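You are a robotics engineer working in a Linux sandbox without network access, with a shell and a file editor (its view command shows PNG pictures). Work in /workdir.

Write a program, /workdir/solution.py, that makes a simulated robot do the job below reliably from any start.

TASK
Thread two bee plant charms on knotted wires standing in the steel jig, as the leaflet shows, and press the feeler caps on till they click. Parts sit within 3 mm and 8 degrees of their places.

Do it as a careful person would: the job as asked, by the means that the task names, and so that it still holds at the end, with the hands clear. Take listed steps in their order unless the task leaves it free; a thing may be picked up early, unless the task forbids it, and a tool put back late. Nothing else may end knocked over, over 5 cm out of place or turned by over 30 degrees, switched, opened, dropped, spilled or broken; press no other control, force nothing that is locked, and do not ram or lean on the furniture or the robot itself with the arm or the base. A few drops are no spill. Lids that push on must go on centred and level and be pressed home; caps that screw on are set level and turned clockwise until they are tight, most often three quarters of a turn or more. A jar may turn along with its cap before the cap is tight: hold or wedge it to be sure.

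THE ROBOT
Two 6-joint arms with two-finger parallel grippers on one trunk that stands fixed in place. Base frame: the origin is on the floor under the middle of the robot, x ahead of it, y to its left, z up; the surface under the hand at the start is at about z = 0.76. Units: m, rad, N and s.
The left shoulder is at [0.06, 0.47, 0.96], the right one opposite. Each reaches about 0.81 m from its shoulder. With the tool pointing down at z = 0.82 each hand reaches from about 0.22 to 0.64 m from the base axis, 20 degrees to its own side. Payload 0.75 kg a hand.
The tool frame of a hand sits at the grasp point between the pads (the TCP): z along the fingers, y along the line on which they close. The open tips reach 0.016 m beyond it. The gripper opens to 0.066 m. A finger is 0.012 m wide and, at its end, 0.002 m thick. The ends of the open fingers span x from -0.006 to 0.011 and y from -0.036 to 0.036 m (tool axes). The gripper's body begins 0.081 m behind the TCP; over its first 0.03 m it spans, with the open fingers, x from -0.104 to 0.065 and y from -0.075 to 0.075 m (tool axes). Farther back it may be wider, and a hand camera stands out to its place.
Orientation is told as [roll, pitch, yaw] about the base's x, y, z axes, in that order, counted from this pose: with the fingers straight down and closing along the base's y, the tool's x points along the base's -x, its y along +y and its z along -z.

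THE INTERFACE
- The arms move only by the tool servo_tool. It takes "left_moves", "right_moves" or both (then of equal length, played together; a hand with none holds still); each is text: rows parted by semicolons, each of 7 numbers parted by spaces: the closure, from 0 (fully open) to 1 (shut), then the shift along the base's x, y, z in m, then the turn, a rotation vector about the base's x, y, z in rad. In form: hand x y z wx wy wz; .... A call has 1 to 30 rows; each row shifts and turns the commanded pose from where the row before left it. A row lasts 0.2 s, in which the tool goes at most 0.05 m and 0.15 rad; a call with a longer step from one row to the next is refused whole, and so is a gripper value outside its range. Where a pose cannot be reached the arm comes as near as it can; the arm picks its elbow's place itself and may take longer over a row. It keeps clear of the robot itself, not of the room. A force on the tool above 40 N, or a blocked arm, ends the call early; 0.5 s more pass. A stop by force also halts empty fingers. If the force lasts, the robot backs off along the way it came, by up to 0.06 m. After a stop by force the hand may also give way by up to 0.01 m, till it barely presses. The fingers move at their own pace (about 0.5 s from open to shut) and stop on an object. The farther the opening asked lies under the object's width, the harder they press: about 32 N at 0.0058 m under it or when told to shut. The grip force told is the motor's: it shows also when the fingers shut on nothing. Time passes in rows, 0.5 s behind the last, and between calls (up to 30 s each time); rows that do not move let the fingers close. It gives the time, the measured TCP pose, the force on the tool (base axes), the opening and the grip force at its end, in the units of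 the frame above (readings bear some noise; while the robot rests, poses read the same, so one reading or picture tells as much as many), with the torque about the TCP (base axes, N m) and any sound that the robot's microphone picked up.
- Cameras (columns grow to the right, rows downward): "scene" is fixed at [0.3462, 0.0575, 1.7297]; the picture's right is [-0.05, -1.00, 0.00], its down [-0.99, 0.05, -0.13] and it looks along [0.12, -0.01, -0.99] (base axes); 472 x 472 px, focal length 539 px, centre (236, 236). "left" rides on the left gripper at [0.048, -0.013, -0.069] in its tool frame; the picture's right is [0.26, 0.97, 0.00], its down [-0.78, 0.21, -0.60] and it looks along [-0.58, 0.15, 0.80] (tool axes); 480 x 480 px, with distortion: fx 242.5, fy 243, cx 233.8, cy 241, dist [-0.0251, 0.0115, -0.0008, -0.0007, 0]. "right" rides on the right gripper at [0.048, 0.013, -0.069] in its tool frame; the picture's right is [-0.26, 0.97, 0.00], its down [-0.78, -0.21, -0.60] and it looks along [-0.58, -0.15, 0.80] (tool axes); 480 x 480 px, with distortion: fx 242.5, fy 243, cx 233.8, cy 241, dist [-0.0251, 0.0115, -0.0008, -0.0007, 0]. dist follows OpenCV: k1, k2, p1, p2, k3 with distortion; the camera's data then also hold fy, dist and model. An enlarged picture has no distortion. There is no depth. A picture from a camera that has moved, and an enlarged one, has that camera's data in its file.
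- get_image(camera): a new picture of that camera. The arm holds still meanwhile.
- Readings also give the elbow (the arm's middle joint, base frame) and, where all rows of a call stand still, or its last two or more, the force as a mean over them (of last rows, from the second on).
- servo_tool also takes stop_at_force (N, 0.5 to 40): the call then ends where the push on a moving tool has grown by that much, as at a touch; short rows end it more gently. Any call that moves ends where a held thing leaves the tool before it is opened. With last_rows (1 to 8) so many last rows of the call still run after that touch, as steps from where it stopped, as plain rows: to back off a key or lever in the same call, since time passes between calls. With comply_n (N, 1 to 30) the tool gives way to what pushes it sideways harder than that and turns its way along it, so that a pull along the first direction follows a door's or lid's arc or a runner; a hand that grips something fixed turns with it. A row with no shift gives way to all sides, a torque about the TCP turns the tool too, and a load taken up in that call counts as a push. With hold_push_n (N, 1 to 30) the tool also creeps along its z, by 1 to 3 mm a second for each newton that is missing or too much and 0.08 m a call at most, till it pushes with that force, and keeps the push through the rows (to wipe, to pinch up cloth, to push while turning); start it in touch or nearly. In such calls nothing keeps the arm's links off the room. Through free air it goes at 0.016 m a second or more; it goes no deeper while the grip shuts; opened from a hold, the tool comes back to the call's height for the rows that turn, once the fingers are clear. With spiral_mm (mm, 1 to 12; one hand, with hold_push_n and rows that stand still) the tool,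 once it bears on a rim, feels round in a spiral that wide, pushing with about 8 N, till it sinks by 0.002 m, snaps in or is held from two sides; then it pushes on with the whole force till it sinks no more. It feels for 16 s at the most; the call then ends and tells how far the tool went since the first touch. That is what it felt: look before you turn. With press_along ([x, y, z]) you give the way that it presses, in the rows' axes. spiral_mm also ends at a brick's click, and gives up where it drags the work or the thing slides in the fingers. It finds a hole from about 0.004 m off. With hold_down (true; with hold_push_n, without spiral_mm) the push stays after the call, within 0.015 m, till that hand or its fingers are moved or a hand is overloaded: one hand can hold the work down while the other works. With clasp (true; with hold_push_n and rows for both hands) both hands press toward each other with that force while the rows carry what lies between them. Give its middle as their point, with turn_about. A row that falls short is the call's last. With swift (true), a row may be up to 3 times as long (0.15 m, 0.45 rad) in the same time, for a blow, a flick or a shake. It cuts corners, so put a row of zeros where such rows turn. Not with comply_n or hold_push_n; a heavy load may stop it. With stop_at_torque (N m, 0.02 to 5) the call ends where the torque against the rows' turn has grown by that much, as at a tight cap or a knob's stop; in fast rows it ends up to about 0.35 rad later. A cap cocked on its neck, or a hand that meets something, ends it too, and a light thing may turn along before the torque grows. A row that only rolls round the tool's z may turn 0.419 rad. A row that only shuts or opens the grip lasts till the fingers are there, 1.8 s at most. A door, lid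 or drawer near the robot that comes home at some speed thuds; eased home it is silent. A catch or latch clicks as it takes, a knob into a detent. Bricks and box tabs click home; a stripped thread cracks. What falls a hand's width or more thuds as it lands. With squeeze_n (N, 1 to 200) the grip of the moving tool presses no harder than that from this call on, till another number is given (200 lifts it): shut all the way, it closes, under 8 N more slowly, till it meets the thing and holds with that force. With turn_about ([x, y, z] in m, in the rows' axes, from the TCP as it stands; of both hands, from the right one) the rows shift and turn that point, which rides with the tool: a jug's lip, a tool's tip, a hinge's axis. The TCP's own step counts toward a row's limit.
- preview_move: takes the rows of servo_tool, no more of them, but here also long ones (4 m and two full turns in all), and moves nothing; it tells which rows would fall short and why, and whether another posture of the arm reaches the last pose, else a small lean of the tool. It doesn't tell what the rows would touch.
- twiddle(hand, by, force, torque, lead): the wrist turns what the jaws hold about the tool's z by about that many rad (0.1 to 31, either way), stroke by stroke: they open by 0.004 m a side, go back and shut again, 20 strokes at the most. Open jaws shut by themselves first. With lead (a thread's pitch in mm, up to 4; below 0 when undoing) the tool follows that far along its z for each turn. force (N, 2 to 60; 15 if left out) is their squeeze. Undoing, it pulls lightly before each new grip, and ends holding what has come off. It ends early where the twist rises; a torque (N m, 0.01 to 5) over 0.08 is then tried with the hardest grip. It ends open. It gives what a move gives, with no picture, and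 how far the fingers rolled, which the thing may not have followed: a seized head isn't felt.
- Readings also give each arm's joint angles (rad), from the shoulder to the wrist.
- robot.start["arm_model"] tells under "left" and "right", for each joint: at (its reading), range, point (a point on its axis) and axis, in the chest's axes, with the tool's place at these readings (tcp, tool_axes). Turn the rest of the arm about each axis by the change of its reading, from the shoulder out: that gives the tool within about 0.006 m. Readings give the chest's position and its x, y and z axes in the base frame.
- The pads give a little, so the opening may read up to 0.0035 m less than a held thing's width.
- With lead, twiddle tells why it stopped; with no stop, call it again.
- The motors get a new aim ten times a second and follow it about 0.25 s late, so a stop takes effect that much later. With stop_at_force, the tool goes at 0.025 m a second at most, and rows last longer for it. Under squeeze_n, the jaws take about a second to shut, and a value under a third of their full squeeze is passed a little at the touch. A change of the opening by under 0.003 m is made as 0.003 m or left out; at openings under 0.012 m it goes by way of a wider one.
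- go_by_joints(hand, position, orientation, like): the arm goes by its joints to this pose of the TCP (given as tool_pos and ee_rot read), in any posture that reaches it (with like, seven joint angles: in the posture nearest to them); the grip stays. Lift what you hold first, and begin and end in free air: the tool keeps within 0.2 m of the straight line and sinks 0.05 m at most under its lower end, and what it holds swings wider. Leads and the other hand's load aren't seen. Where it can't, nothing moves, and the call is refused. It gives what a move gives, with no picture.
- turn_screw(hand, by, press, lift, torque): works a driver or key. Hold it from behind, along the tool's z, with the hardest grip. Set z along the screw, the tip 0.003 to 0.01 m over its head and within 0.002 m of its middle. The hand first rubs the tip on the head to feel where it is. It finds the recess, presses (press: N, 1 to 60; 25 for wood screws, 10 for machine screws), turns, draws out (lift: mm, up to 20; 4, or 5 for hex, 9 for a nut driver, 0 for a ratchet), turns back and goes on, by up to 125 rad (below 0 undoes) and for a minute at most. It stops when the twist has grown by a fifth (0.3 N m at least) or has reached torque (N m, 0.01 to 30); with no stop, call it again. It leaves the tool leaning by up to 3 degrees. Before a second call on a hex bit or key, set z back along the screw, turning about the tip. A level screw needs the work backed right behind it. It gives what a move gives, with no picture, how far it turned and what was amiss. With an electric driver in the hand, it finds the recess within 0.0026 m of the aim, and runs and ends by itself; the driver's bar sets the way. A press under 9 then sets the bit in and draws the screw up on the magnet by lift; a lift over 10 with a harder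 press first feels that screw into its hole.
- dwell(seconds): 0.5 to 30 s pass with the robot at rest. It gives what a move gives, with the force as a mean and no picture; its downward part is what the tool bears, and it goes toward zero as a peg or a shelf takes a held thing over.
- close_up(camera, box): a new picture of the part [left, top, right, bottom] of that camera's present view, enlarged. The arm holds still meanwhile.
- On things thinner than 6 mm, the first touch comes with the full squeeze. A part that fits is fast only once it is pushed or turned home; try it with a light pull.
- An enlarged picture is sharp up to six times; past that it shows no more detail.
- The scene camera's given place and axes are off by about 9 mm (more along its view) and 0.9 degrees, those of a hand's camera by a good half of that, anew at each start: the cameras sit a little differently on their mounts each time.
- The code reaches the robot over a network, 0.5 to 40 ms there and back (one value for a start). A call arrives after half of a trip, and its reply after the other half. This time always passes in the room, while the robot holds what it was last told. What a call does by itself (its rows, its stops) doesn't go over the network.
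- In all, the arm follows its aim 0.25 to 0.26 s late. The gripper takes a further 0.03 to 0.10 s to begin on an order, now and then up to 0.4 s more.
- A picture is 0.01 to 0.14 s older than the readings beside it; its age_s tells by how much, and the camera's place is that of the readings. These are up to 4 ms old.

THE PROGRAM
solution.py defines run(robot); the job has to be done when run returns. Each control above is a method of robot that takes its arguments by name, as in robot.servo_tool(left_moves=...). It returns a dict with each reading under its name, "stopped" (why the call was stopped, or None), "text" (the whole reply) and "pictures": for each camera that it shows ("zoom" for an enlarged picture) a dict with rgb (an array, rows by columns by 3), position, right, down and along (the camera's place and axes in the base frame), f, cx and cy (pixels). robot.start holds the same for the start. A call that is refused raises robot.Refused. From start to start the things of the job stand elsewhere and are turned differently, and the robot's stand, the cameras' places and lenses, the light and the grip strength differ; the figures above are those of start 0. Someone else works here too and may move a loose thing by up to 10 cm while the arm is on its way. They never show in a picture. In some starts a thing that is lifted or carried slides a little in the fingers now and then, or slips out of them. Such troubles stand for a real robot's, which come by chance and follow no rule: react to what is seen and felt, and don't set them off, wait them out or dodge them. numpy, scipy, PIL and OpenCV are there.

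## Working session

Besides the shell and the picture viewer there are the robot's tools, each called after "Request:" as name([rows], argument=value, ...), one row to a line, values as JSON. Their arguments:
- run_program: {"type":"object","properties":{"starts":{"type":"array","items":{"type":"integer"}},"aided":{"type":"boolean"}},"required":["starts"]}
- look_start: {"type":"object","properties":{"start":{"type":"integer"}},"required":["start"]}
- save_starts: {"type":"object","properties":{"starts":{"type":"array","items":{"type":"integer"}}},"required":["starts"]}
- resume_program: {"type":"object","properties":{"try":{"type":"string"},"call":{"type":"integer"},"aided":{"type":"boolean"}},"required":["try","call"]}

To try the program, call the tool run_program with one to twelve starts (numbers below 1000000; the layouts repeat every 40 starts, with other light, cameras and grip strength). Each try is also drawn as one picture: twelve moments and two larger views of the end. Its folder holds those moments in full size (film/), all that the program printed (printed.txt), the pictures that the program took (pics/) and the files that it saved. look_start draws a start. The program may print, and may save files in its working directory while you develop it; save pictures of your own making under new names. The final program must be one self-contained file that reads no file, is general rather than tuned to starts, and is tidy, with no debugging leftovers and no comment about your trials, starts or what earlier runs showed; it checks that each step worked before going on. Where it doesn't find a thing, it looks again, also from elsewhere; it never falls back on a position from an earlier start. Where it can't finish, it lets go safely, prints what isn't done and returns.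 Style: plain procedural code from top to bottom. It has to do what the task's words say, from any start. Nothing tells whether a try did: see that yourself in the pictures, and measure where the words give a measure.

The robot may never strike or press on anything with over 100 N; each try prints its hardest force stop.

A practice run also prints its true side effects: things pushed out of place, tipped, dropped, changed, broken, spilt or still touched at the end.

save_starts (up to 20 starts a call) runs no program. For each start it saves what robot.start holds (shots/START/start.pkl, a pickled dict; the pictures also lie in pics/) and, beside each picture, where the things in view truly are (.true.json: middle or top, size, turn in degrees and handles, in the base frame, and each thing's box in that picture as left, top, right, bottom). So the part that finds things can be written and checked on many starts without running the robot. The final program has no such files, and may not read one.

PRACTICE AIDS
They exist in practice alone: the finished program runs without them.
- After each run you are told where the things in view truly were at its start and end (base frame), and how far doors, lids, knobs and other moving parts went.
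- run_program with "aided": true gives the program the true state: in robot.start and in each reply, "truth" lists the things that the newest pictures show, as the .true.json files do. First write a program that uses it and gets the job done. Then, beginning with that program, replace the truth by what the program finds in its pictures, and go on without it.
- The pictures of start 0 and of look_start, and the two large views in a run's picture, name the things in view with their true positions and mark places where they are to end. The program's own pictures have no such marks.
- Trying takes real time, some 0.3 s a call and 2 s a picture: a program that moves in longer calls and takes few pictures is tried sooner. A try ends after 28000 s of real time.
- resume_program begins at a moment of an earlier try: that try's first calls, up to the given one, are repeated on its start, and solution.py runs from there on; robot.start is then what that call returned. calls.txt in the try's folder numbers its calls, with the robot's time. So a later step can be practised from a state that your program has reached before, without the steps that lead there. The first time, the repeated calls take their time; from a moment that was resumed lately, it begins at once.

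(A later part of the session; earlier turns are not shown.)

```bash
cd /workdir; cat src/20_camera.py src/25_shapes.py src/30_fit.py
```

```text
# ---------------------------------------------------------------- pictures

def camera_frame(picture):
    left, _, right = np.linalg.svd(np.array([picture["right"], picture["down"], picture["along"]]).T)
    return frame(left @ right, np.array(picture["position"]) * 1e3)


def make_view(picture, pose):
    return dict(rgb=np.asarray(picture["rgb"], np.float32), pose=pose, f=picture["f"],
                centre=np.array([picture["cx"], picture["cy"]]) - 0.5)


def camera_pose(camera):
    return STATE["scene"] if camera == "scene" else tool_pose(camera) @ ARM[camera]["mount"]


def project(view, points):
    local = carry(inverse(view["pose"]), points)
    return local[..., :2] / np.maximum(local[..., 2:], 1) * view["f"] + view["centre"]


def rays(view, pixels):
    """World directions through pixels, scaled to a depth of one."""
    flat = (np.asarray(pixels, float) - view["centre"]) / view["f"]
    return np.concatenate([flat, np.ones_like(flat[..., :1])], -1) @ view["pose"][:3, :3].T


def look(camera, at=None, span=60.0):
    """An undistorted picture: the whole view, or about span mm across around a world point."""
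    whole = STATE["robot"].start["pictures"][camera]
    size, pose = whole["rgb"].shape[0], camera_pose(camera)
    middle, half = np.full(2, size / 2), size / 2
    if at is not None:
        local = carry(inverse(pose), at)
        half = np.clip(span / 2 / max(local[2], 1) * whole["f"], size / 12, size / 2)
        middle = np.clip(project(make_view(whole, pose), at), half, size - half)
    box = [float(edge) for edge in np.r_[middle - half, middle + half]]
    view = make_view(STATE["robot"].close_up(camera=camera, box=box)["pictures"]["zoom"], pose)
    view["camera"] = camera
    view["arms"] = {hand: (ARM[hand]["joints"], ARM[hand]["opening"]) for hand in HANDS}
    keep(view)  #DEV
    return view


def sample(image, pixels):
    """Interpolates a grey or colour image; the border goes on outside it."""
    flat = np.float32(pixels).reshape(-1, pixels.shape[-2] if pixels.ndim > 2 else 1, 2)
    values = cv2.remap(image, flat, None, cv2.INTER_LINEAR, borderMode=cv2.BORDER_REPLICATE)
    return values.reshape(pixels.shape[:-1] + image.shape[2:])


def in_picture(view, pixels, border=3):
    return ((pixels > border) & (pixels < len(view["rgb"]) - 1 - border)).all(-1)


def peak(scores, places):
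    """Place and height of the highest score in each row, between the samples."""
    index, row = scores[:, 1:-1].argmax(1) + 1, np.arange(len(scores))
    before, top, after = scores[row, index - 1], scores[row, index], scores[row, index + 1]
    bend = np.clip((before - after) / (2 * (before - 2 * top + after) - 1e-9), -1, 1)
    return places[index] + bend * (places[1] - places[0]), top


def pixel_slopes(view, points, normals):
    """How many pixels each point moves along its picture normal for 1 mm along each world axis."""
    local = carry(inverse(view["pose"]), points)
    inward = -(normals * local[:, :2]).sum(1, keepdims=True) / local[:, 2:]
    return np.hstack([normals, inward]) @ view["pose"][:3, :3].T * view["f"] / local[:, 2:]


# ---------------------------------------------------------------- the board, and calibration on it

TABLE_HEIGHT = 760.0
# Tool places and attitudes (heading, lean, roll) for the left hand; the right hand mirrors them.
CALIBRATION_POSES = (
    (-130, 90, 250, -10, 0, 0), (-120, 130, 190, -5, 35, 0), (-150, 40, 180, -20, 15, 35), (-40, 190, 185, -85, 30, -10),
    (-110, 220, 200, -60, -10, -30), (20, 120, 230, -50, 35, 130), (10, 90, 230, -35, 35, -130), (-60, 60, 190, -50, 25, 10))


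def blueness(view):
    return cv2.GaussianBlur(view["rgb"][..., 2] - view["rgb"][..., 0], (0, 0), 0.7)


def find_board(pictures):
    """Rough pose of the board in the base frame, from its blue mat."""
    grid = np.stack(np.meshgrid(np.arange(200, 850, 5.0), np.arange(-500, 500, 5.0), [TABLE_HEIGHT + MAT_TOP]), -1)[:, :, 0]
    votes = np.zeros(grid.shape[:2], np.float32)
    for camera, picture in pictures.items():
        view = make_view(picture, camera_frame(picture))
        pixels = project(view, grid)
        blue, bright = sample(blueness(view), pixels) > 25, sample(view["rgb"].max(2), pixels) > 70
        votes += np.where(blue, 1, -0.5 * bright) * in_picture(view, pixels) * (1 if camera == "scene" else 0.3)
    best = (-np.inf, None)
    for yaw in np.radians(np.arange(-40, 41, 2)):
        local = np.abs(carry(spin(2, -yaw), grid[:91, :91] - grid[45, 45])[..., :2]) - MAT
        mat = np.where(local.max(-1) < 0, 1, -1.0 * (local.max(-1) < 25)).astype(np.float32)
        fit = cv2.filter2D(votes, -1, mat, borderType=cv2.BORDER_CONSTANT)
        if fit.max() > best[0]:
            place = grid[np.unravel_index(fit.argmax(), fit.shape)]
            best = (fit.max(), shift(place - MAT_TOP * UP) @ spin(2, yaw))
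    return best[1]


def board_edges():
    """Points on the edges of the mat and of the jig's top: place, direction, way to the blue side, on the mat."""
    rows = []
    for middle, half, height, way in ((0, MAT, MAT_TOP, -1), (JIG_MIDDLE, JIG, JIG_TOP, 1)):
        for across in (0, 1):
            out, along = np.eye(3)[across], np.eye(3)[1 - across]
            for side in (-1, 1):
                for run in np.arange(2, 2 * half[1 - across], 4.5) - half[1 - across]:
                    place = np.r_[middle + np.zeros(2), height] + out * side * half[across] + along * run
                    rows.append(np.r_[place, along, out * side * way, way < 0])
    rows = np.array(rows)
    return rows[:, :3], rows[:, 3:6], rows[:, 6:9], rows[:, 9] > 0


def rising_edge(image, usable, pixels, normals, reach):
    places = np.arange(-reach - 1.5, reach + 1.6, 0.5)
    line = pixels[:, None] + places[:, None] * normals[:, None]
    values = sample(image, line)
    rise = (values[:, 4:] - values[:, :-4]) * (in_picture(dict(rgb=image), line) & (sample(usable, line) > 0.9))[:, 2:-2]
    return peak(rise, places[2:-2])


def fit_board(view, reaches):
    """Camera pose from the board's edges, with its covariance; None if too little of them shows."""
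    view, start = dict(view), view["pose"]
    points, along, to_blue, on_mat = board_edges()
    blue, not_red = blueness(view), cv2.GaussianBlur(-view["rgb"][..., 0], (0, 0), 0.5)
    dark = (cv2.GaussianBlur(view["rgb"].max(2), (0, 0), 1) < 62) & (blue < 12)
    usable = 1 - cv2.dilate(np.float32(dark), np.ones((7, 7)))
    for reach in reaches:
        pixels = project(view, points)
        normals = unit(project(view, points + along * 0.1) - pixels)[:, ::-1] * [-1, 1]
        normals *= np.sign(((project(view, points + to_blue * 0.1) - pixels) * normals).sum(1))[:, None]
        gap, rise = rising_edge(blue, usable, pixels, normals, reach)
        good = (rise > np.where(on_mat, 35, 14)) & (on_mat | (reach < 15))
        good &= carry(inverse(view["pose"]), points)[:, 2] > 20
        if reach <= 3:
            sharper, rise = rising_edge(not_red, usable, pixels, normals, reach)
            good, gap = good & (rise > 10) & (np.abs(sharper - gap) < 1.2), sharper
        if good.sum() < 40:
            return None
        seen, normals = (pixels + gap[:, None] * normals)[good], normals[good]
        for slack in (3, 3, 1, 1, 1, 1):
            miss = ((seen - project(view, points[good])) * normals).sum(1)
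            slopes = pixel_slopes(view, points[good], normals)
            rows = -np.hstack([np.cross(points[good] - view["pose"][:3, 3], slopes), slopes])
            scale = max(0.4, 0.15 * reach) * slack
            weight = 1 / (1 + (miss / scale) ** 2) ** 2
            prior = np.diag(np.repeat([0.08, 15.0], 3) ** -2) * scale ** 2 * (10 if reach > 5 else 0.1)
            normal = rows.T @ (rows * weight[:, None]) + prior
            pull = rows.T @ (weight * miss) - prior @ twist_between(start, view["pose"])
            view["pose"] = nudged(view["pose"], np.linalg.solve(normal, pull))
    fitting = np.abs(miss) < 0.8
    if fitting.sum() < 40 or fitting.mean() < 0.7:
        return None
    return view["pose"], np.linalg.inv(normal) * 0.8 ** 2


def calibrate(hand, sightings, drawn_base, drawn_mount, pad_seen=None):
    """Fits joint offsets, the arm's base and the camera's mount to (joints, camera pose, covariance) sightings."""
    spread = np.r_[0.03, 0.03, 0.03, 0.05, 0.05, 0.08, 0.01, 0.01, 0.04, 20, 20, 6, 0.008, 0.008, 0.008, 5, 5, 5]
    floor = np.diag(np.repeat([1.5e-3, 0.4], 3) ** 2)
    whiten = [np.linalg.inv(np.linalg.cholesky(covariance + floor)) for _, _, covariance in sightings]
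    joints = np.array([sighting[0] for sighting in sightings])
    shoulder = shift(SHOULDER * [1, SIDE[hand], 1])

    def misses(scaled):
        values = scaled * spread
        ARM[hand].update(offsets=values[:6], mount=nudged(drawn_mount, values[12:]),
                         base=nudged(drawn_base @ shoulder, values[6:12]) @ inverse(shoulder))
        cameras = tool_pose(hand, joints) @ ARM[hand]["mount"]
        pad = np.zeros(3) if pad_seen is None else (carry(ARM[hand]["mount"], pad_seen) - PAD) / [0.15, 0.05, 0.25]
        return np.array([w @ twist_between(camera, seen[1]) for w, camera, seen in zip(whiten, cameras, sightings)]
                        + [np.r_[pad, 0, 0, 0]])

    scaled, trust = np.zeros(18), np.ones((len(sightings) + 1, 1))
    for _ in range(6):
        miss = misses(scaled)
        rows = np.array([((misses(scaled + step) - miss) * trust).ravel() for step in np.eye(18) * 1e-4]).T / 1e-4
        scaled -= np.linalg.solve(rows.T @ rows + np.eye(18), rows.T @ (miss * trust).ravel() + scaled)
        trust = 1 / np.sqrt(1 + (length(misses(scaled))[:, None] / 5) ** 2)
    return length(misses(scaled))[:-1]


def find_pad(hand, views):
    """Where the middle of the pads lies in the camera's frame, from the outline of the fingers."""
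    SHAPES["fingers"] = fingers_shape(ARM[hand]["opening"])
    aloft = shift(600 * UP)
    copies = [dict(view, pose=aloft @ ARM[hand]["mount"], arms={}) for view in views]
    fit = refine("fingers", aloft @ shift(PAD), copies, [0.01] * len(views), (0.002, 0.002, 0.002, 2, 2, 2),
                 reaches=(2.5, 2.5, 1.5, 1, 0.7, 0.7))
    log("pad", hand, fit["pose"][:3, 3] - 600 * UP - PAD, round(fit["score"], 2))  #DEV
    return carry(inverse(copies[0]["pose"]), fit["pose"][:3, 3])


def calibrate_arm(hand):
    """Looks at the board from several postures and fits the arm's true geometry. Returns the views."""
    side, drawn = SIDE[hand], (ARM[hand]["base"], ARM[hand]["mount"])
    views, sightings = [], []
    for x, y, z, heading, lean, roll in CALIBRATION_POSES:
        joints = joints_for(hand, pointing((x, y * side, z), heading * side, lean, roll * side))
        if np.isnan(joints[0]) or not travel(hand, joints):
            log("calibration pose left out", hand, x, y, z)  #DEV
            continue
        views.append(look(hand))
        fit = fit_board(views[-1], (30, 20, 12, 6, 3, 2) if len(sightings) < 4 else (12, 6, 3, 2))
        if fit:
            sightings.append((ARM[hand]["joints"], *fit))
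            calibrate(hand, sightings, *drawn)
    sightings = []
    for view in views:
        view["pose"] = tool_pose(hand, view["arms"][hand][0]) @ ARM[hand]["mount"]
        fit = fit_board(view, (12, 6, 3, 2))
        if fit:
            sightings.append((view["arms"][hand][0], *fit))
            view["pose"] = fit[0]
    miss = calibrate(hand, sightings, *drawn, find_pad(hand, views)) if sightings else np.zeros(0)
    log("calibrated", hand, len(views), miss.round(1), (ARM[hand]["offsets"] * 1e3).round(0), twist_between(drawn[1], ARM[hand]["mount"]) * [1e3, 1e3, 1e3, 1, 1, 1])  #DEV
    return views if (miss < 8).sum() >= 4 else None


def wake(robot):
    """Takes the first readings and a first guess at where the board and the cameras are."""
    STATE.clear()
    STATE.update(robot=robot, things=[], heard="", jig=shift([*JIG_MIDDLE, 0]))
    pictures = robot.start["pictures"]
    base = inverse(find_board(pictures))
    for hand in HANDS:
        ARM[hand] = dict(base=base, offsets=np.zeros(6), closure=0.0, held=None, sweep=[], play=PLAY.copy(),
                         unsure=np.array([np.diag([0, (share * play) ** 2]) for play, share in zip(PLAY, (0.3, 0.1, 0.1, 0.2, 0.15, 0.2))]))
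    take_readings(robot.start)
    for hand in HANDS:
        settle_aim(hand)
        ARM[hand]["mount"] = inverse(links(hand, ARM[hand]["joints"])[2]) @ camera_frame(pictures[hand])
    STATE["scene"] = base @ camera_frame(pictures["scene"])


# ---------------------------------------------------------------- places to look from

def effort(hand, joints):
    """How far postures are from the present one, with a surcharge near the ends of the joints' ranges."""
    room = np.minimum(joints - JOINT_LOW, JOINT_HIGH - joints)
    return np.abs(joints - ARM[hand]["joints"]) @ [1, 1, 1, 0.4, 0.5, 0.3] + 8 * np.maximum(0.2 - room, 0).sum(-1)


def viewpoints(hand, at, size, distances, elevations, count=14000):
    """Random free postures from which neither arm hides a thing of some size from a hand's camera, and the cameras' places."""
    arm, other, draw = ARM[hand], ARM[OTHER[hand]], lambda low, high: RNG.uniform(low, high, count)
    distance, aside = draw(*distances), np.radians(draw(-8, 42))
    sight = shift(at) @ spin(2, draw(-np.pi, np.pi)) @ spin(1, np.radians(90 + draw(*elevations)))
    tools = (sight @ shift(-np.outer(distance, UP)) @ spin(2, RNG.vonmises(0, 1.0, count)) @ spin(1, aside)
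             @ shift(-arm["mount"][:3, 3]))
    joints = joints_for(hand, tools)
    fingers = np.array(finger_balls(arm["opening"]))
    offsets = fingers[:, :3] - arm["mount"][:3, 3]
    ahead = np.c_[-np.sin(aside), np.zeros(count), np.cos(aside)] @ offsets.T
    off_line = np.sqrt(np.maximum(length(offsets) ** 2 - ahead ** 2, 0)) - fingers[:, 3]
    usable = ~np.isnan(joints[:, 0]) & (off_line > ahead / distance[:, None] * size / 2).all(1)
    joints, cameras = joints[usable], (tools[usable] @ arm["mount"])[:, :3, 3]
    if len(joints):
        centres, radii = arm_balls(OTHER[hand], other["joints"], other["opening"])
        line = at + (cameras - at)[:, None] * np.linspace(0.15, 0.9, 16)[:, None]
        usable = gaps(line, np.zeros(1), boxes(centres[radii > 9], 0, radii[radii > 9])).min(1) > 5
        usable &= clearance(hand, joints, arm["opening"], obstacles(hand)) > 12
        joints, cameras = joints[usable], cameras[usable]
    return joints, cameras


def place_camera(hand, marks, size, distances, elevations, dislike, without):
    """Brings a hand's camera to where it sees some world points. dislike() is a cost for the side that it looks from."""
    at, other = marks.mean(0), OTHER[hand]
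    if ARM[hand]["opening"] < 60:
        set_fingers(hand, 66)
    joints, cameras = viewpoints(hand, at, size, distances, elevations)
    cost = 0.25 * effort(hand, joints) + length(cameras - at) / 100 + dislike(unit(cameras - at))
    solids = screens(dict(camera=hand, arms={other: (ARM[other]["joints"], ARM[other]["opening"])}), without)
< truncated lines 280-404 >
...de in (1, -1) for depths in ((0, 34), (34, 55, 85))]
    for thing in STATE["things"]:
        if all(thing is not skip for skip in without):
            found += [moved_planes(thing["pose"], planes) for planes in SHAPES[thing["kind"]]["solids"]]
    return found


def hidden(eye, points, solids):
    """Which points lie behind or in a solid, seen from the eye; one column for each solid."""
    planes, firsts = np.float32(np.vstack(solids)), np.cumsum([0] + [len(planes) for planes in solids[:-1]])
    start, end = planes @ np.float32([*eye, 1]), np.float32(points) @ planes[:, :3].T + planes[:, 3]
    share = start / (start - end + 1e-9)
    enter = np.maximum.reduceat(np.where(start > 0, np.where(end < 0, share, 2), 0), firsts, 1)
    return enter < np.minimum.reduceat(np.where((start <= 0) & (end > 0), share, 1), firsts, 1)


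# ---------------------------------------------------------------- fitting shapes to pictures

CHANCE, SURE = 0.3, 0.55  # the edge scores that clutter reaches, and from which a fit is believed


def scale_at(view, point):
    """Pixels to the millimetre."""
    return view["f"] / max(carry(inverse(view["pose"]), point)[2], 10)


def tone_slopes(rgb, blur):
    """Slopes of brightness and warmth along the rows, then down the columns."""
    logs = np.log(cv2.GaussianBlur(rgb, (0, 0), blur) + 10)
    tones = logs @ np.float32([[0.33, 0.5], [0.33, 0.5], [0.33, -1]])
    return np.dstack([cv2.Sobel(tones, -1, 1, 0, scale=0.125), cv2.Sobel(tones, -1, 0, 1, scale=0.125)])


def edge_strength(slopes, normals, contrast):
    """How strong an edge with these outward normals and this contrast is."""
    across = slopes[..., :2] * normals[..., :1] + slopes[..., 2:] * normals[..., 1:]
    along = slopes[..., 2:] * normals[..., :1] - slopes[..., :2] * normals[..., 1:]
    signed = -(across * contrast).sum(-1) - 1.2 * np.abs((along * contrast).sum(-1))
    return np.maximum(np.where(np.any(contrast, -1), signed, 0.7 * (length(across) - 1.2 * length(along))), 0)


def near_screens(view, kind, pose, without, reach):
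    """Those screens of a view that come near a part."""
    balls = load_balls(kind, pose)
    solids = screens(view, without)
    grown = [planes - [0, 0, 0, reach + balls[:, 3].max()] for planes in solids]
    return [planes for planes, near in zip(solids, hidden(view["pose"][:3, 3], balls[:, :3], grown).any(0)) if near]


def outline(view, shape, pose, solids, spacing):
    """The visible outline: world points, pixels, outward normals in the picture, and the piece of each."""
    rows, seen_from = [], inverse(view["pose"]) @ pose
    for number, (points, _, _) in enumerate(shape["pieces"]):
        local = carry(seen_from, points)
        flat = local[:, :2] * (max(seen_from[2, 3], 10) / np.maximum(local[:, 2:], 10))
        loop = cv2.convexHull(np.float32(flat), returnPoints=False)[:, 0]
        ahead = np.r_[loop[1:], loop[0]]
        sides = flat[ahead] - flat[loop]
        lengths = np.hypot(*sides.T) + 1e-9
        run = np.cumsum(lengths)
        at = np.arange(spacing / 2, run[-1], spacing)
        side = np.searchsorted(run, at)
        share = ((run[side] - at) / lengths[side])[:, None]
        rows.append(np.hstack([points[loop[side]] * share + points[ahead[side]] * (1 - share),
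                               sides[side, ::-1] * [1, -1] / lengths[side, None], np.full((len(at), 1), number)]))
    rows = np.vstack(rows)
    points = carry(pose, rows[:, :3])
    pixels = project(view, points)
    solids = solids + [moved_planes(pose, planes) for planes in shape["solids"]]
    shown = in_picture(view, pixels) & ~hidden(view["pose"][:3, 3], points, solids).any(1)
    return points[shown], pixels[shown], rows[shown, 3:5], rows[shown, 5].astype(int)


def edge_maps(view, at, half, contrasts, slack):
    """Edge scores around a point at 3 px/mm, for each contrast and 16 directions, spread by slack mm."""
    step, size = scale_at(view, at) / 3, int(6 * half)
    corner = project(view, at) - step * size / 2
    grid = corner + step * np.stack(np.meshgrid(np.arange(size), np.arange(size)), -1)
    slopes = tone_slopes(sample(cv2.GaussianBlur(view["rgb"], (0, 0), 0.4 * step), grid), 0.5)
    maps = []
    for contrast in contrasts:
        for angle in np.arange(16) * np.pi / 8:
            strength = edge_strength(slopes, np.float32([np.cos(angle), np.sin(angle)]), np.float32(contrast))
            score = strength / (strength + 0.04)
            for _ in range(int(3 * slack)):
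                score = np.maximum(score, cv2.dilate(score, np.ones((3, 3))) * (1 - 0.12 / slack))
            maps.append(score - cv2.blur(score, (31, 31)) * 0.5 - CHANCE / 2)
    return np.array(maps), corner, step


def search(kind, guesses, views, reach, without=(), rounds=((12, 0.15), (4, 0.07))):
    """The best poses of a part near some guesses at one place, and the best guess of each tilt. Shifts go up to reach."""
    shape, at = SHAPES[kind], guesses[0][:3, 3]
    contrasts = sorted({contrast for _, contrast, _ in shape["pieces"]})
    layers = np.array([16 * contrasts.index(contrast) for _, contrast, _ in shape["pieces"]])
    weights = np.array([weight for _, _, weight in shape["pieces"]], np.float32)
    shifts = np.stack(np.meshgrid(*[np.linspace(-far, far, 2 * int(far / 0.7) + 1) for far in reach]), -1).reshape(-1, 3)
    half = max(length(points).max() for points, _, _ in shape["pieces"]) + 1.5 * length(reach) + 6
    tables = []
    for view in views:
        maps, corner, step = edge_maps(view, at, half, contrasts, 1.2)
        moves = np.round((project(view, at + shifts) - project(view, at)) / step / 2) @ [2, 2 * maps.shape[2]]
        moves, which = np.unique(moves.astype(int), return_inverse=True)
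        tables.append((view, near_screens(view, kind, guesses[0], without, 20), maps, corner, step, moves, which))

    def tried(pose):
        pose, total = frame(pose[:3, :3], at), -0.3 * length(shifts / (np.array(reach) + 0.1)) ** 2
        for view, solids, maps, corner, step, moves, which in tables:
            _, pixels, normals, pieces = outline(view, shape, pose, solids, 1.0)
            layer = layers[pieces] + np.round(np.arctan2(normals[:, 1], normals[:, 0]) * 8 / np.pi).astype(int) % 16
            places = np.round((pixels - corner) / step).astype(int) @ [1, maps.shape[2]] + layer * maps[0].size
            total = total + (weights[pieces] @ maps.take(places[:, None] + moves, mode="clip"))[which]
        return total.max(), shift(shifts[total.argmax()]) @ pose

    found = sorted((tried(guess) for guess in guesses), key=lambda trial: -trial[0])
    by_tilt = {round(pose[2, 2], 1): pose for _, pose in found[::-1]}
    for count, spread in rounds:
        found = sorted(found, key=lambda trial: -trial[0])[:count]
        for number in range(len(found)):
            for _ in range(12 if spread else 0):
                trial = tried(nudged(found[number][1], np.r_[RNG.normal(0, spread, 3), 0, 0, 0]))
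                found[number] = max(found[number], trial, key=lambda trial: trial[0])
    return [pose for _, pose in found] + list(by_tilt.values())


def refine(kind, pose, views, slacks, spread=(0.15, 0.15, 0.15, 3, 3, 3), without=(), reaches=(1.2, 1.2, 0.8, 0.8, 0.5, 0.35, 0.35)):
    """Draws a part's outline onto the nearest edges. Each view may be off by its slack, in mm.

    Returns the pose, the mean edge score in all and in each view, the evidence over chance in all and for
    each piece, and the views' offsets.
    """
    shape, start, offsets = SHAPES[kind], pose, np.zeros((len(views), 2))
    contrasts, weights = (np.array([piece[column] for piece in shape["pieces"]]) for column in (1, 2))
    solids = [near_screens(view, kind, pose, without, 3) for view in views]
    prior = np.r_[spread, np.repeat(slacks, 2)] ** -2.0
    for view in views:
        if "slopes" not in view:
            view["slopes"] = tone_slopes(view["rgb"], 1.1)
    for reach in reaches:
        rows, gaps_seen, trust, scores, counts, owners = [], [], [], [], [], []
        for number, view in enumerate(views):
            points, pixels, normals, pieces = outline(view, shape, pose, solids[number], 0.4)
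            if len(points) == 0:
                continue
            scale, places = scale_at(view, pose[:3, 3]), np.linspace(-reach, reach, 25)
            line = pixels[:, None] + scale * (offsets[number] + places[:, None] * normals[:, None])
            strength = edge_strength(sample(view["slopes"], line), normals[:, None], contrasts[pieces, None])
            gap, best = peak(np.sqrt(strength) * np.exp(-0.7 * (places / reach) ** 2), places)
            slopes = pixel_slopes(view, points, normals) / scale
            rows.append(np.hstack([np.cross(points - pose[:3, 3], slopes), slopes, np.kron(np.eye(len(views))[number], normals)]))
            gaps_seen.append(gap)
            trust.append(weights[pieces] * best ** 2 / (best ** 2 + 0.02))
            nearby = strength[:, np.abs(places) <= max(0.15, 1 / scale)].max(1)
            scores.append(nearby / (nearby + 0.012))
            counts.append(weights[pieces] * 0.4)
            owners.append(np.c_[pieces, np.full(len(pieces), number)])
        if not rows:
            return dict(pose=start, score=0.0, scores=np.zeros(len(views)), evidence=0.0, pieces=0 * weights, offsets=offsets)
        rows, gap, trust, scores, counts, owners = (np.concatenate(part) for part in (rows, gaps_seen, trust, scores, counts, owners))
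        change, so_far = np.zeros(len(prior)), np.r_[twist_between(start, pose), offsets.ravel()]
        for width in (1.0, 0.5, 0.35, 0.35):
            weight = trust / (1 + ((gap - rows @ change) / (width * reach)) ** 2) ** 2 / 0.4 ** 2
            normal = rows.T @ (rows * weight[:, None]) + np.diag(prior)
            change = np.linalg.solve(normal, rows.T @ (weight * gap) - prior * so_far)
        pose, offsets = nudged(pose, change[:6]), offsets + change[6:].reshape(-1, 2)
    return dict(pose=pose, score=scores @ counts / counts.sum(), evidence=(scores - CHANCE) @ counts, offsets=offsets,
                scores=np.bincount(owners[:, 1], scores * counts, len(views)) / (np.bincount(owners[:, 1], counts, len(views)) + 1),
                pieces=np.bincount(owners[:, 0], (scores - CHANCE) * counts, len(weights)))


def believed(fit, evidence=60):
    return fit["score"] > SURE and fit["evidence"] > evidence


def best_fit(fits):
    return max(fits, key=lambda fit: fit["evidence"])


def resting_turns(kind):
    """The ways in which a part may stand or lie."""
    tilts, steps = {"wings": ((0, 20, 90, 110, 180, -20, -90, -110), 12), "cap": ((0, 80, 105, 130, -80, -105, -130), 9),
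                    "tail": ((0, 60, 100, 180, -60, -100), 6), "head": ((0, 90, 180, -90), 6)}.get(kind, ((0, 90), 8))
    turns = [spin(2, yaw) @ spin(1, np.radians(tilt)) for tilt in tilts
             for yaw in np.arange(steps if tilt % 180 or kind in ("wings", "cap") else 1) * np.pi / steps]
    return [turn @ spin(2, angle) for turn in turns for angle in np.arange(12 if kind == "head" else 1) * np.pi / 6]


def identify(kind, place, views, slacks, reach=(4, 4, 3), without=()):
    """The pose of a part that lies near a place, turned in any way."""
    def best_of(poses):
        return best_fit(refine(kind, pose, views, slacks, without=without) for pose in poses)

    fit = best_of(search(kind, [shift(place) @ turn for turn in resting_turns(kind)], views, reach, without))
    spins = 24 if kind in ("head", "cap") else 1
    spun = [fit["pose"] @ spin(2, angle) @ spin(0, flip) for angle in np.arange(spins) * np.pi / 12 for flip in (0, np.pi)]
    return best_fit([fit, best_of(search(kind, spun, views, (1.5, 1.5, 1.5), without, ((6, 0.07),)))])


def refit(thing, views, slacks, reach=2.0, turn=0.1):
    """The pose of a thing that may have shifted by up to reach, and turned by about turn, since it was last seen."""
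    kind, pose = thing["kind"], thing["pose"]
    if kind == "wire":
        guesses, spread = [shift(place) @ pose for place in ring_places(reach, 1.2)], (turn / 4, turn / 4, 0.001, reach, reach, reach)
    else:
        turns = [nudged(pose, np.r_[way * turn, 0, 0, 0]) for way in np.vstack([np.eye(3), -np.eye(3)]) if turn > 0.12]
        guesses = [pose] + search(kind, [pose] + turns, views, (reach,) * 3, [thing], ((1 + len(turns) // 2, turn / 1.5),))
        spread = (turn,) * 3 + (reach / 2,) * 3
    fit = best_fit(refine(kind, guess, views, slacks, spread, [thing]) for guess in guesses)
    mark(views, kind, fit); log("  refit", kind, show(fit["pose"]), twist_between(pose, fit["pose"]) * [57, 57, 57, 1, 1, 1], fit["scores"], round(fit["evidence"]))  #DEV
    return fit


def ring_places(reach, spacing):
    """Level shifts that cover a disc."""
    return np.vstack([np.zeros(3)] + [turned([(0, ring * spacing)], 6 * ring) for ring in range(1, round(reach / spacing) + 1)])


def fit_wire(wire, views, slacks, reach):
    """The pose of a standing wire whose top may have leant over by up to reach since it was last seen."""
    foot, fits = wire["pose"] @ shift([0, 0, 12 - WIRE]), []
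    for place in ring_places(reach, 1.3):
        guess = nudged(foot, np.r_[np.cross(UP, place) / (WIRE - 12), 0, 0, 0]) @ shift([0, 0, WIRE - 12])
        fits.append(refine("wire", guess, views, slacks, (0.008, 0.008, 0.001, 1, 1, 0.7), [wire], (0.8, 0.6, 0.4, 0.3)))
    fit = best_fit(fits)
    mark(views, "wire", fit); log("  wire", show(fit["pose"]), fit["scores"], round(fit["evidence"]))  #DEV
    return fit


def fit_jig(views, slacks, reach):
    """The pose of the jig, which may have slid by up to reach since it was last seen."""
    guesses = [STATE["jig"] @ spin(2, angle) for angle in np.arange(-reach, reach + 0.1, 2) / 100]
    guesses = [STATE["jig"]] + search("jig", guesses, views, (reach, reach, 0), (), ((3, 0),))
    fit = best_fit(refine("jig", guess, views, slacks, (1e-4, 1e-4, 0.03, 2, 2, 0.3)) for guess in guesses)
    mark(views, "jig", fit); log("  jig", show(fit["pose"]), fit["scores"], round(fit["evidence"]))  #DEV
    return fit


def aligned(view, holder):
    """The view with its camera moved so that the other hand's fingers show where that hand's joints put them."""
    SHAPES["fingers"] = fingers_shape(ARM[holder]["opening"])
    pads, bare = tool_pose(holder) @ shift(PAD), dict(view, arms={view["camera"]: view["arms"][view["camera"]]})
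    guesses = [pads] + search("fingers", [pads], [bare], (3.5, 3.5, 3.5), (), ())
    fit = best_fit(refine("fingers", guess, [bare], [0.01], (1e-3,) * 3 + (1.5,) * 3) for guess in guesses)
    moved = fit["pose"][:3, 3] - pads[:3, 3]
    sight = unit(pads[:3, 3] - view["pose"][:3, 3])
    moved -= sight * (moved @ sight)
    log("  aligned", moved, round(fit["score"], 2), round(fit["evidence"]))  #DEV
    realign(view, shift(-moved) @ view["pose"])  #DEV
    return dict(view, pose=shift(-moved) @ view["pose"]) if fit["evidence"] > 8 else view
```

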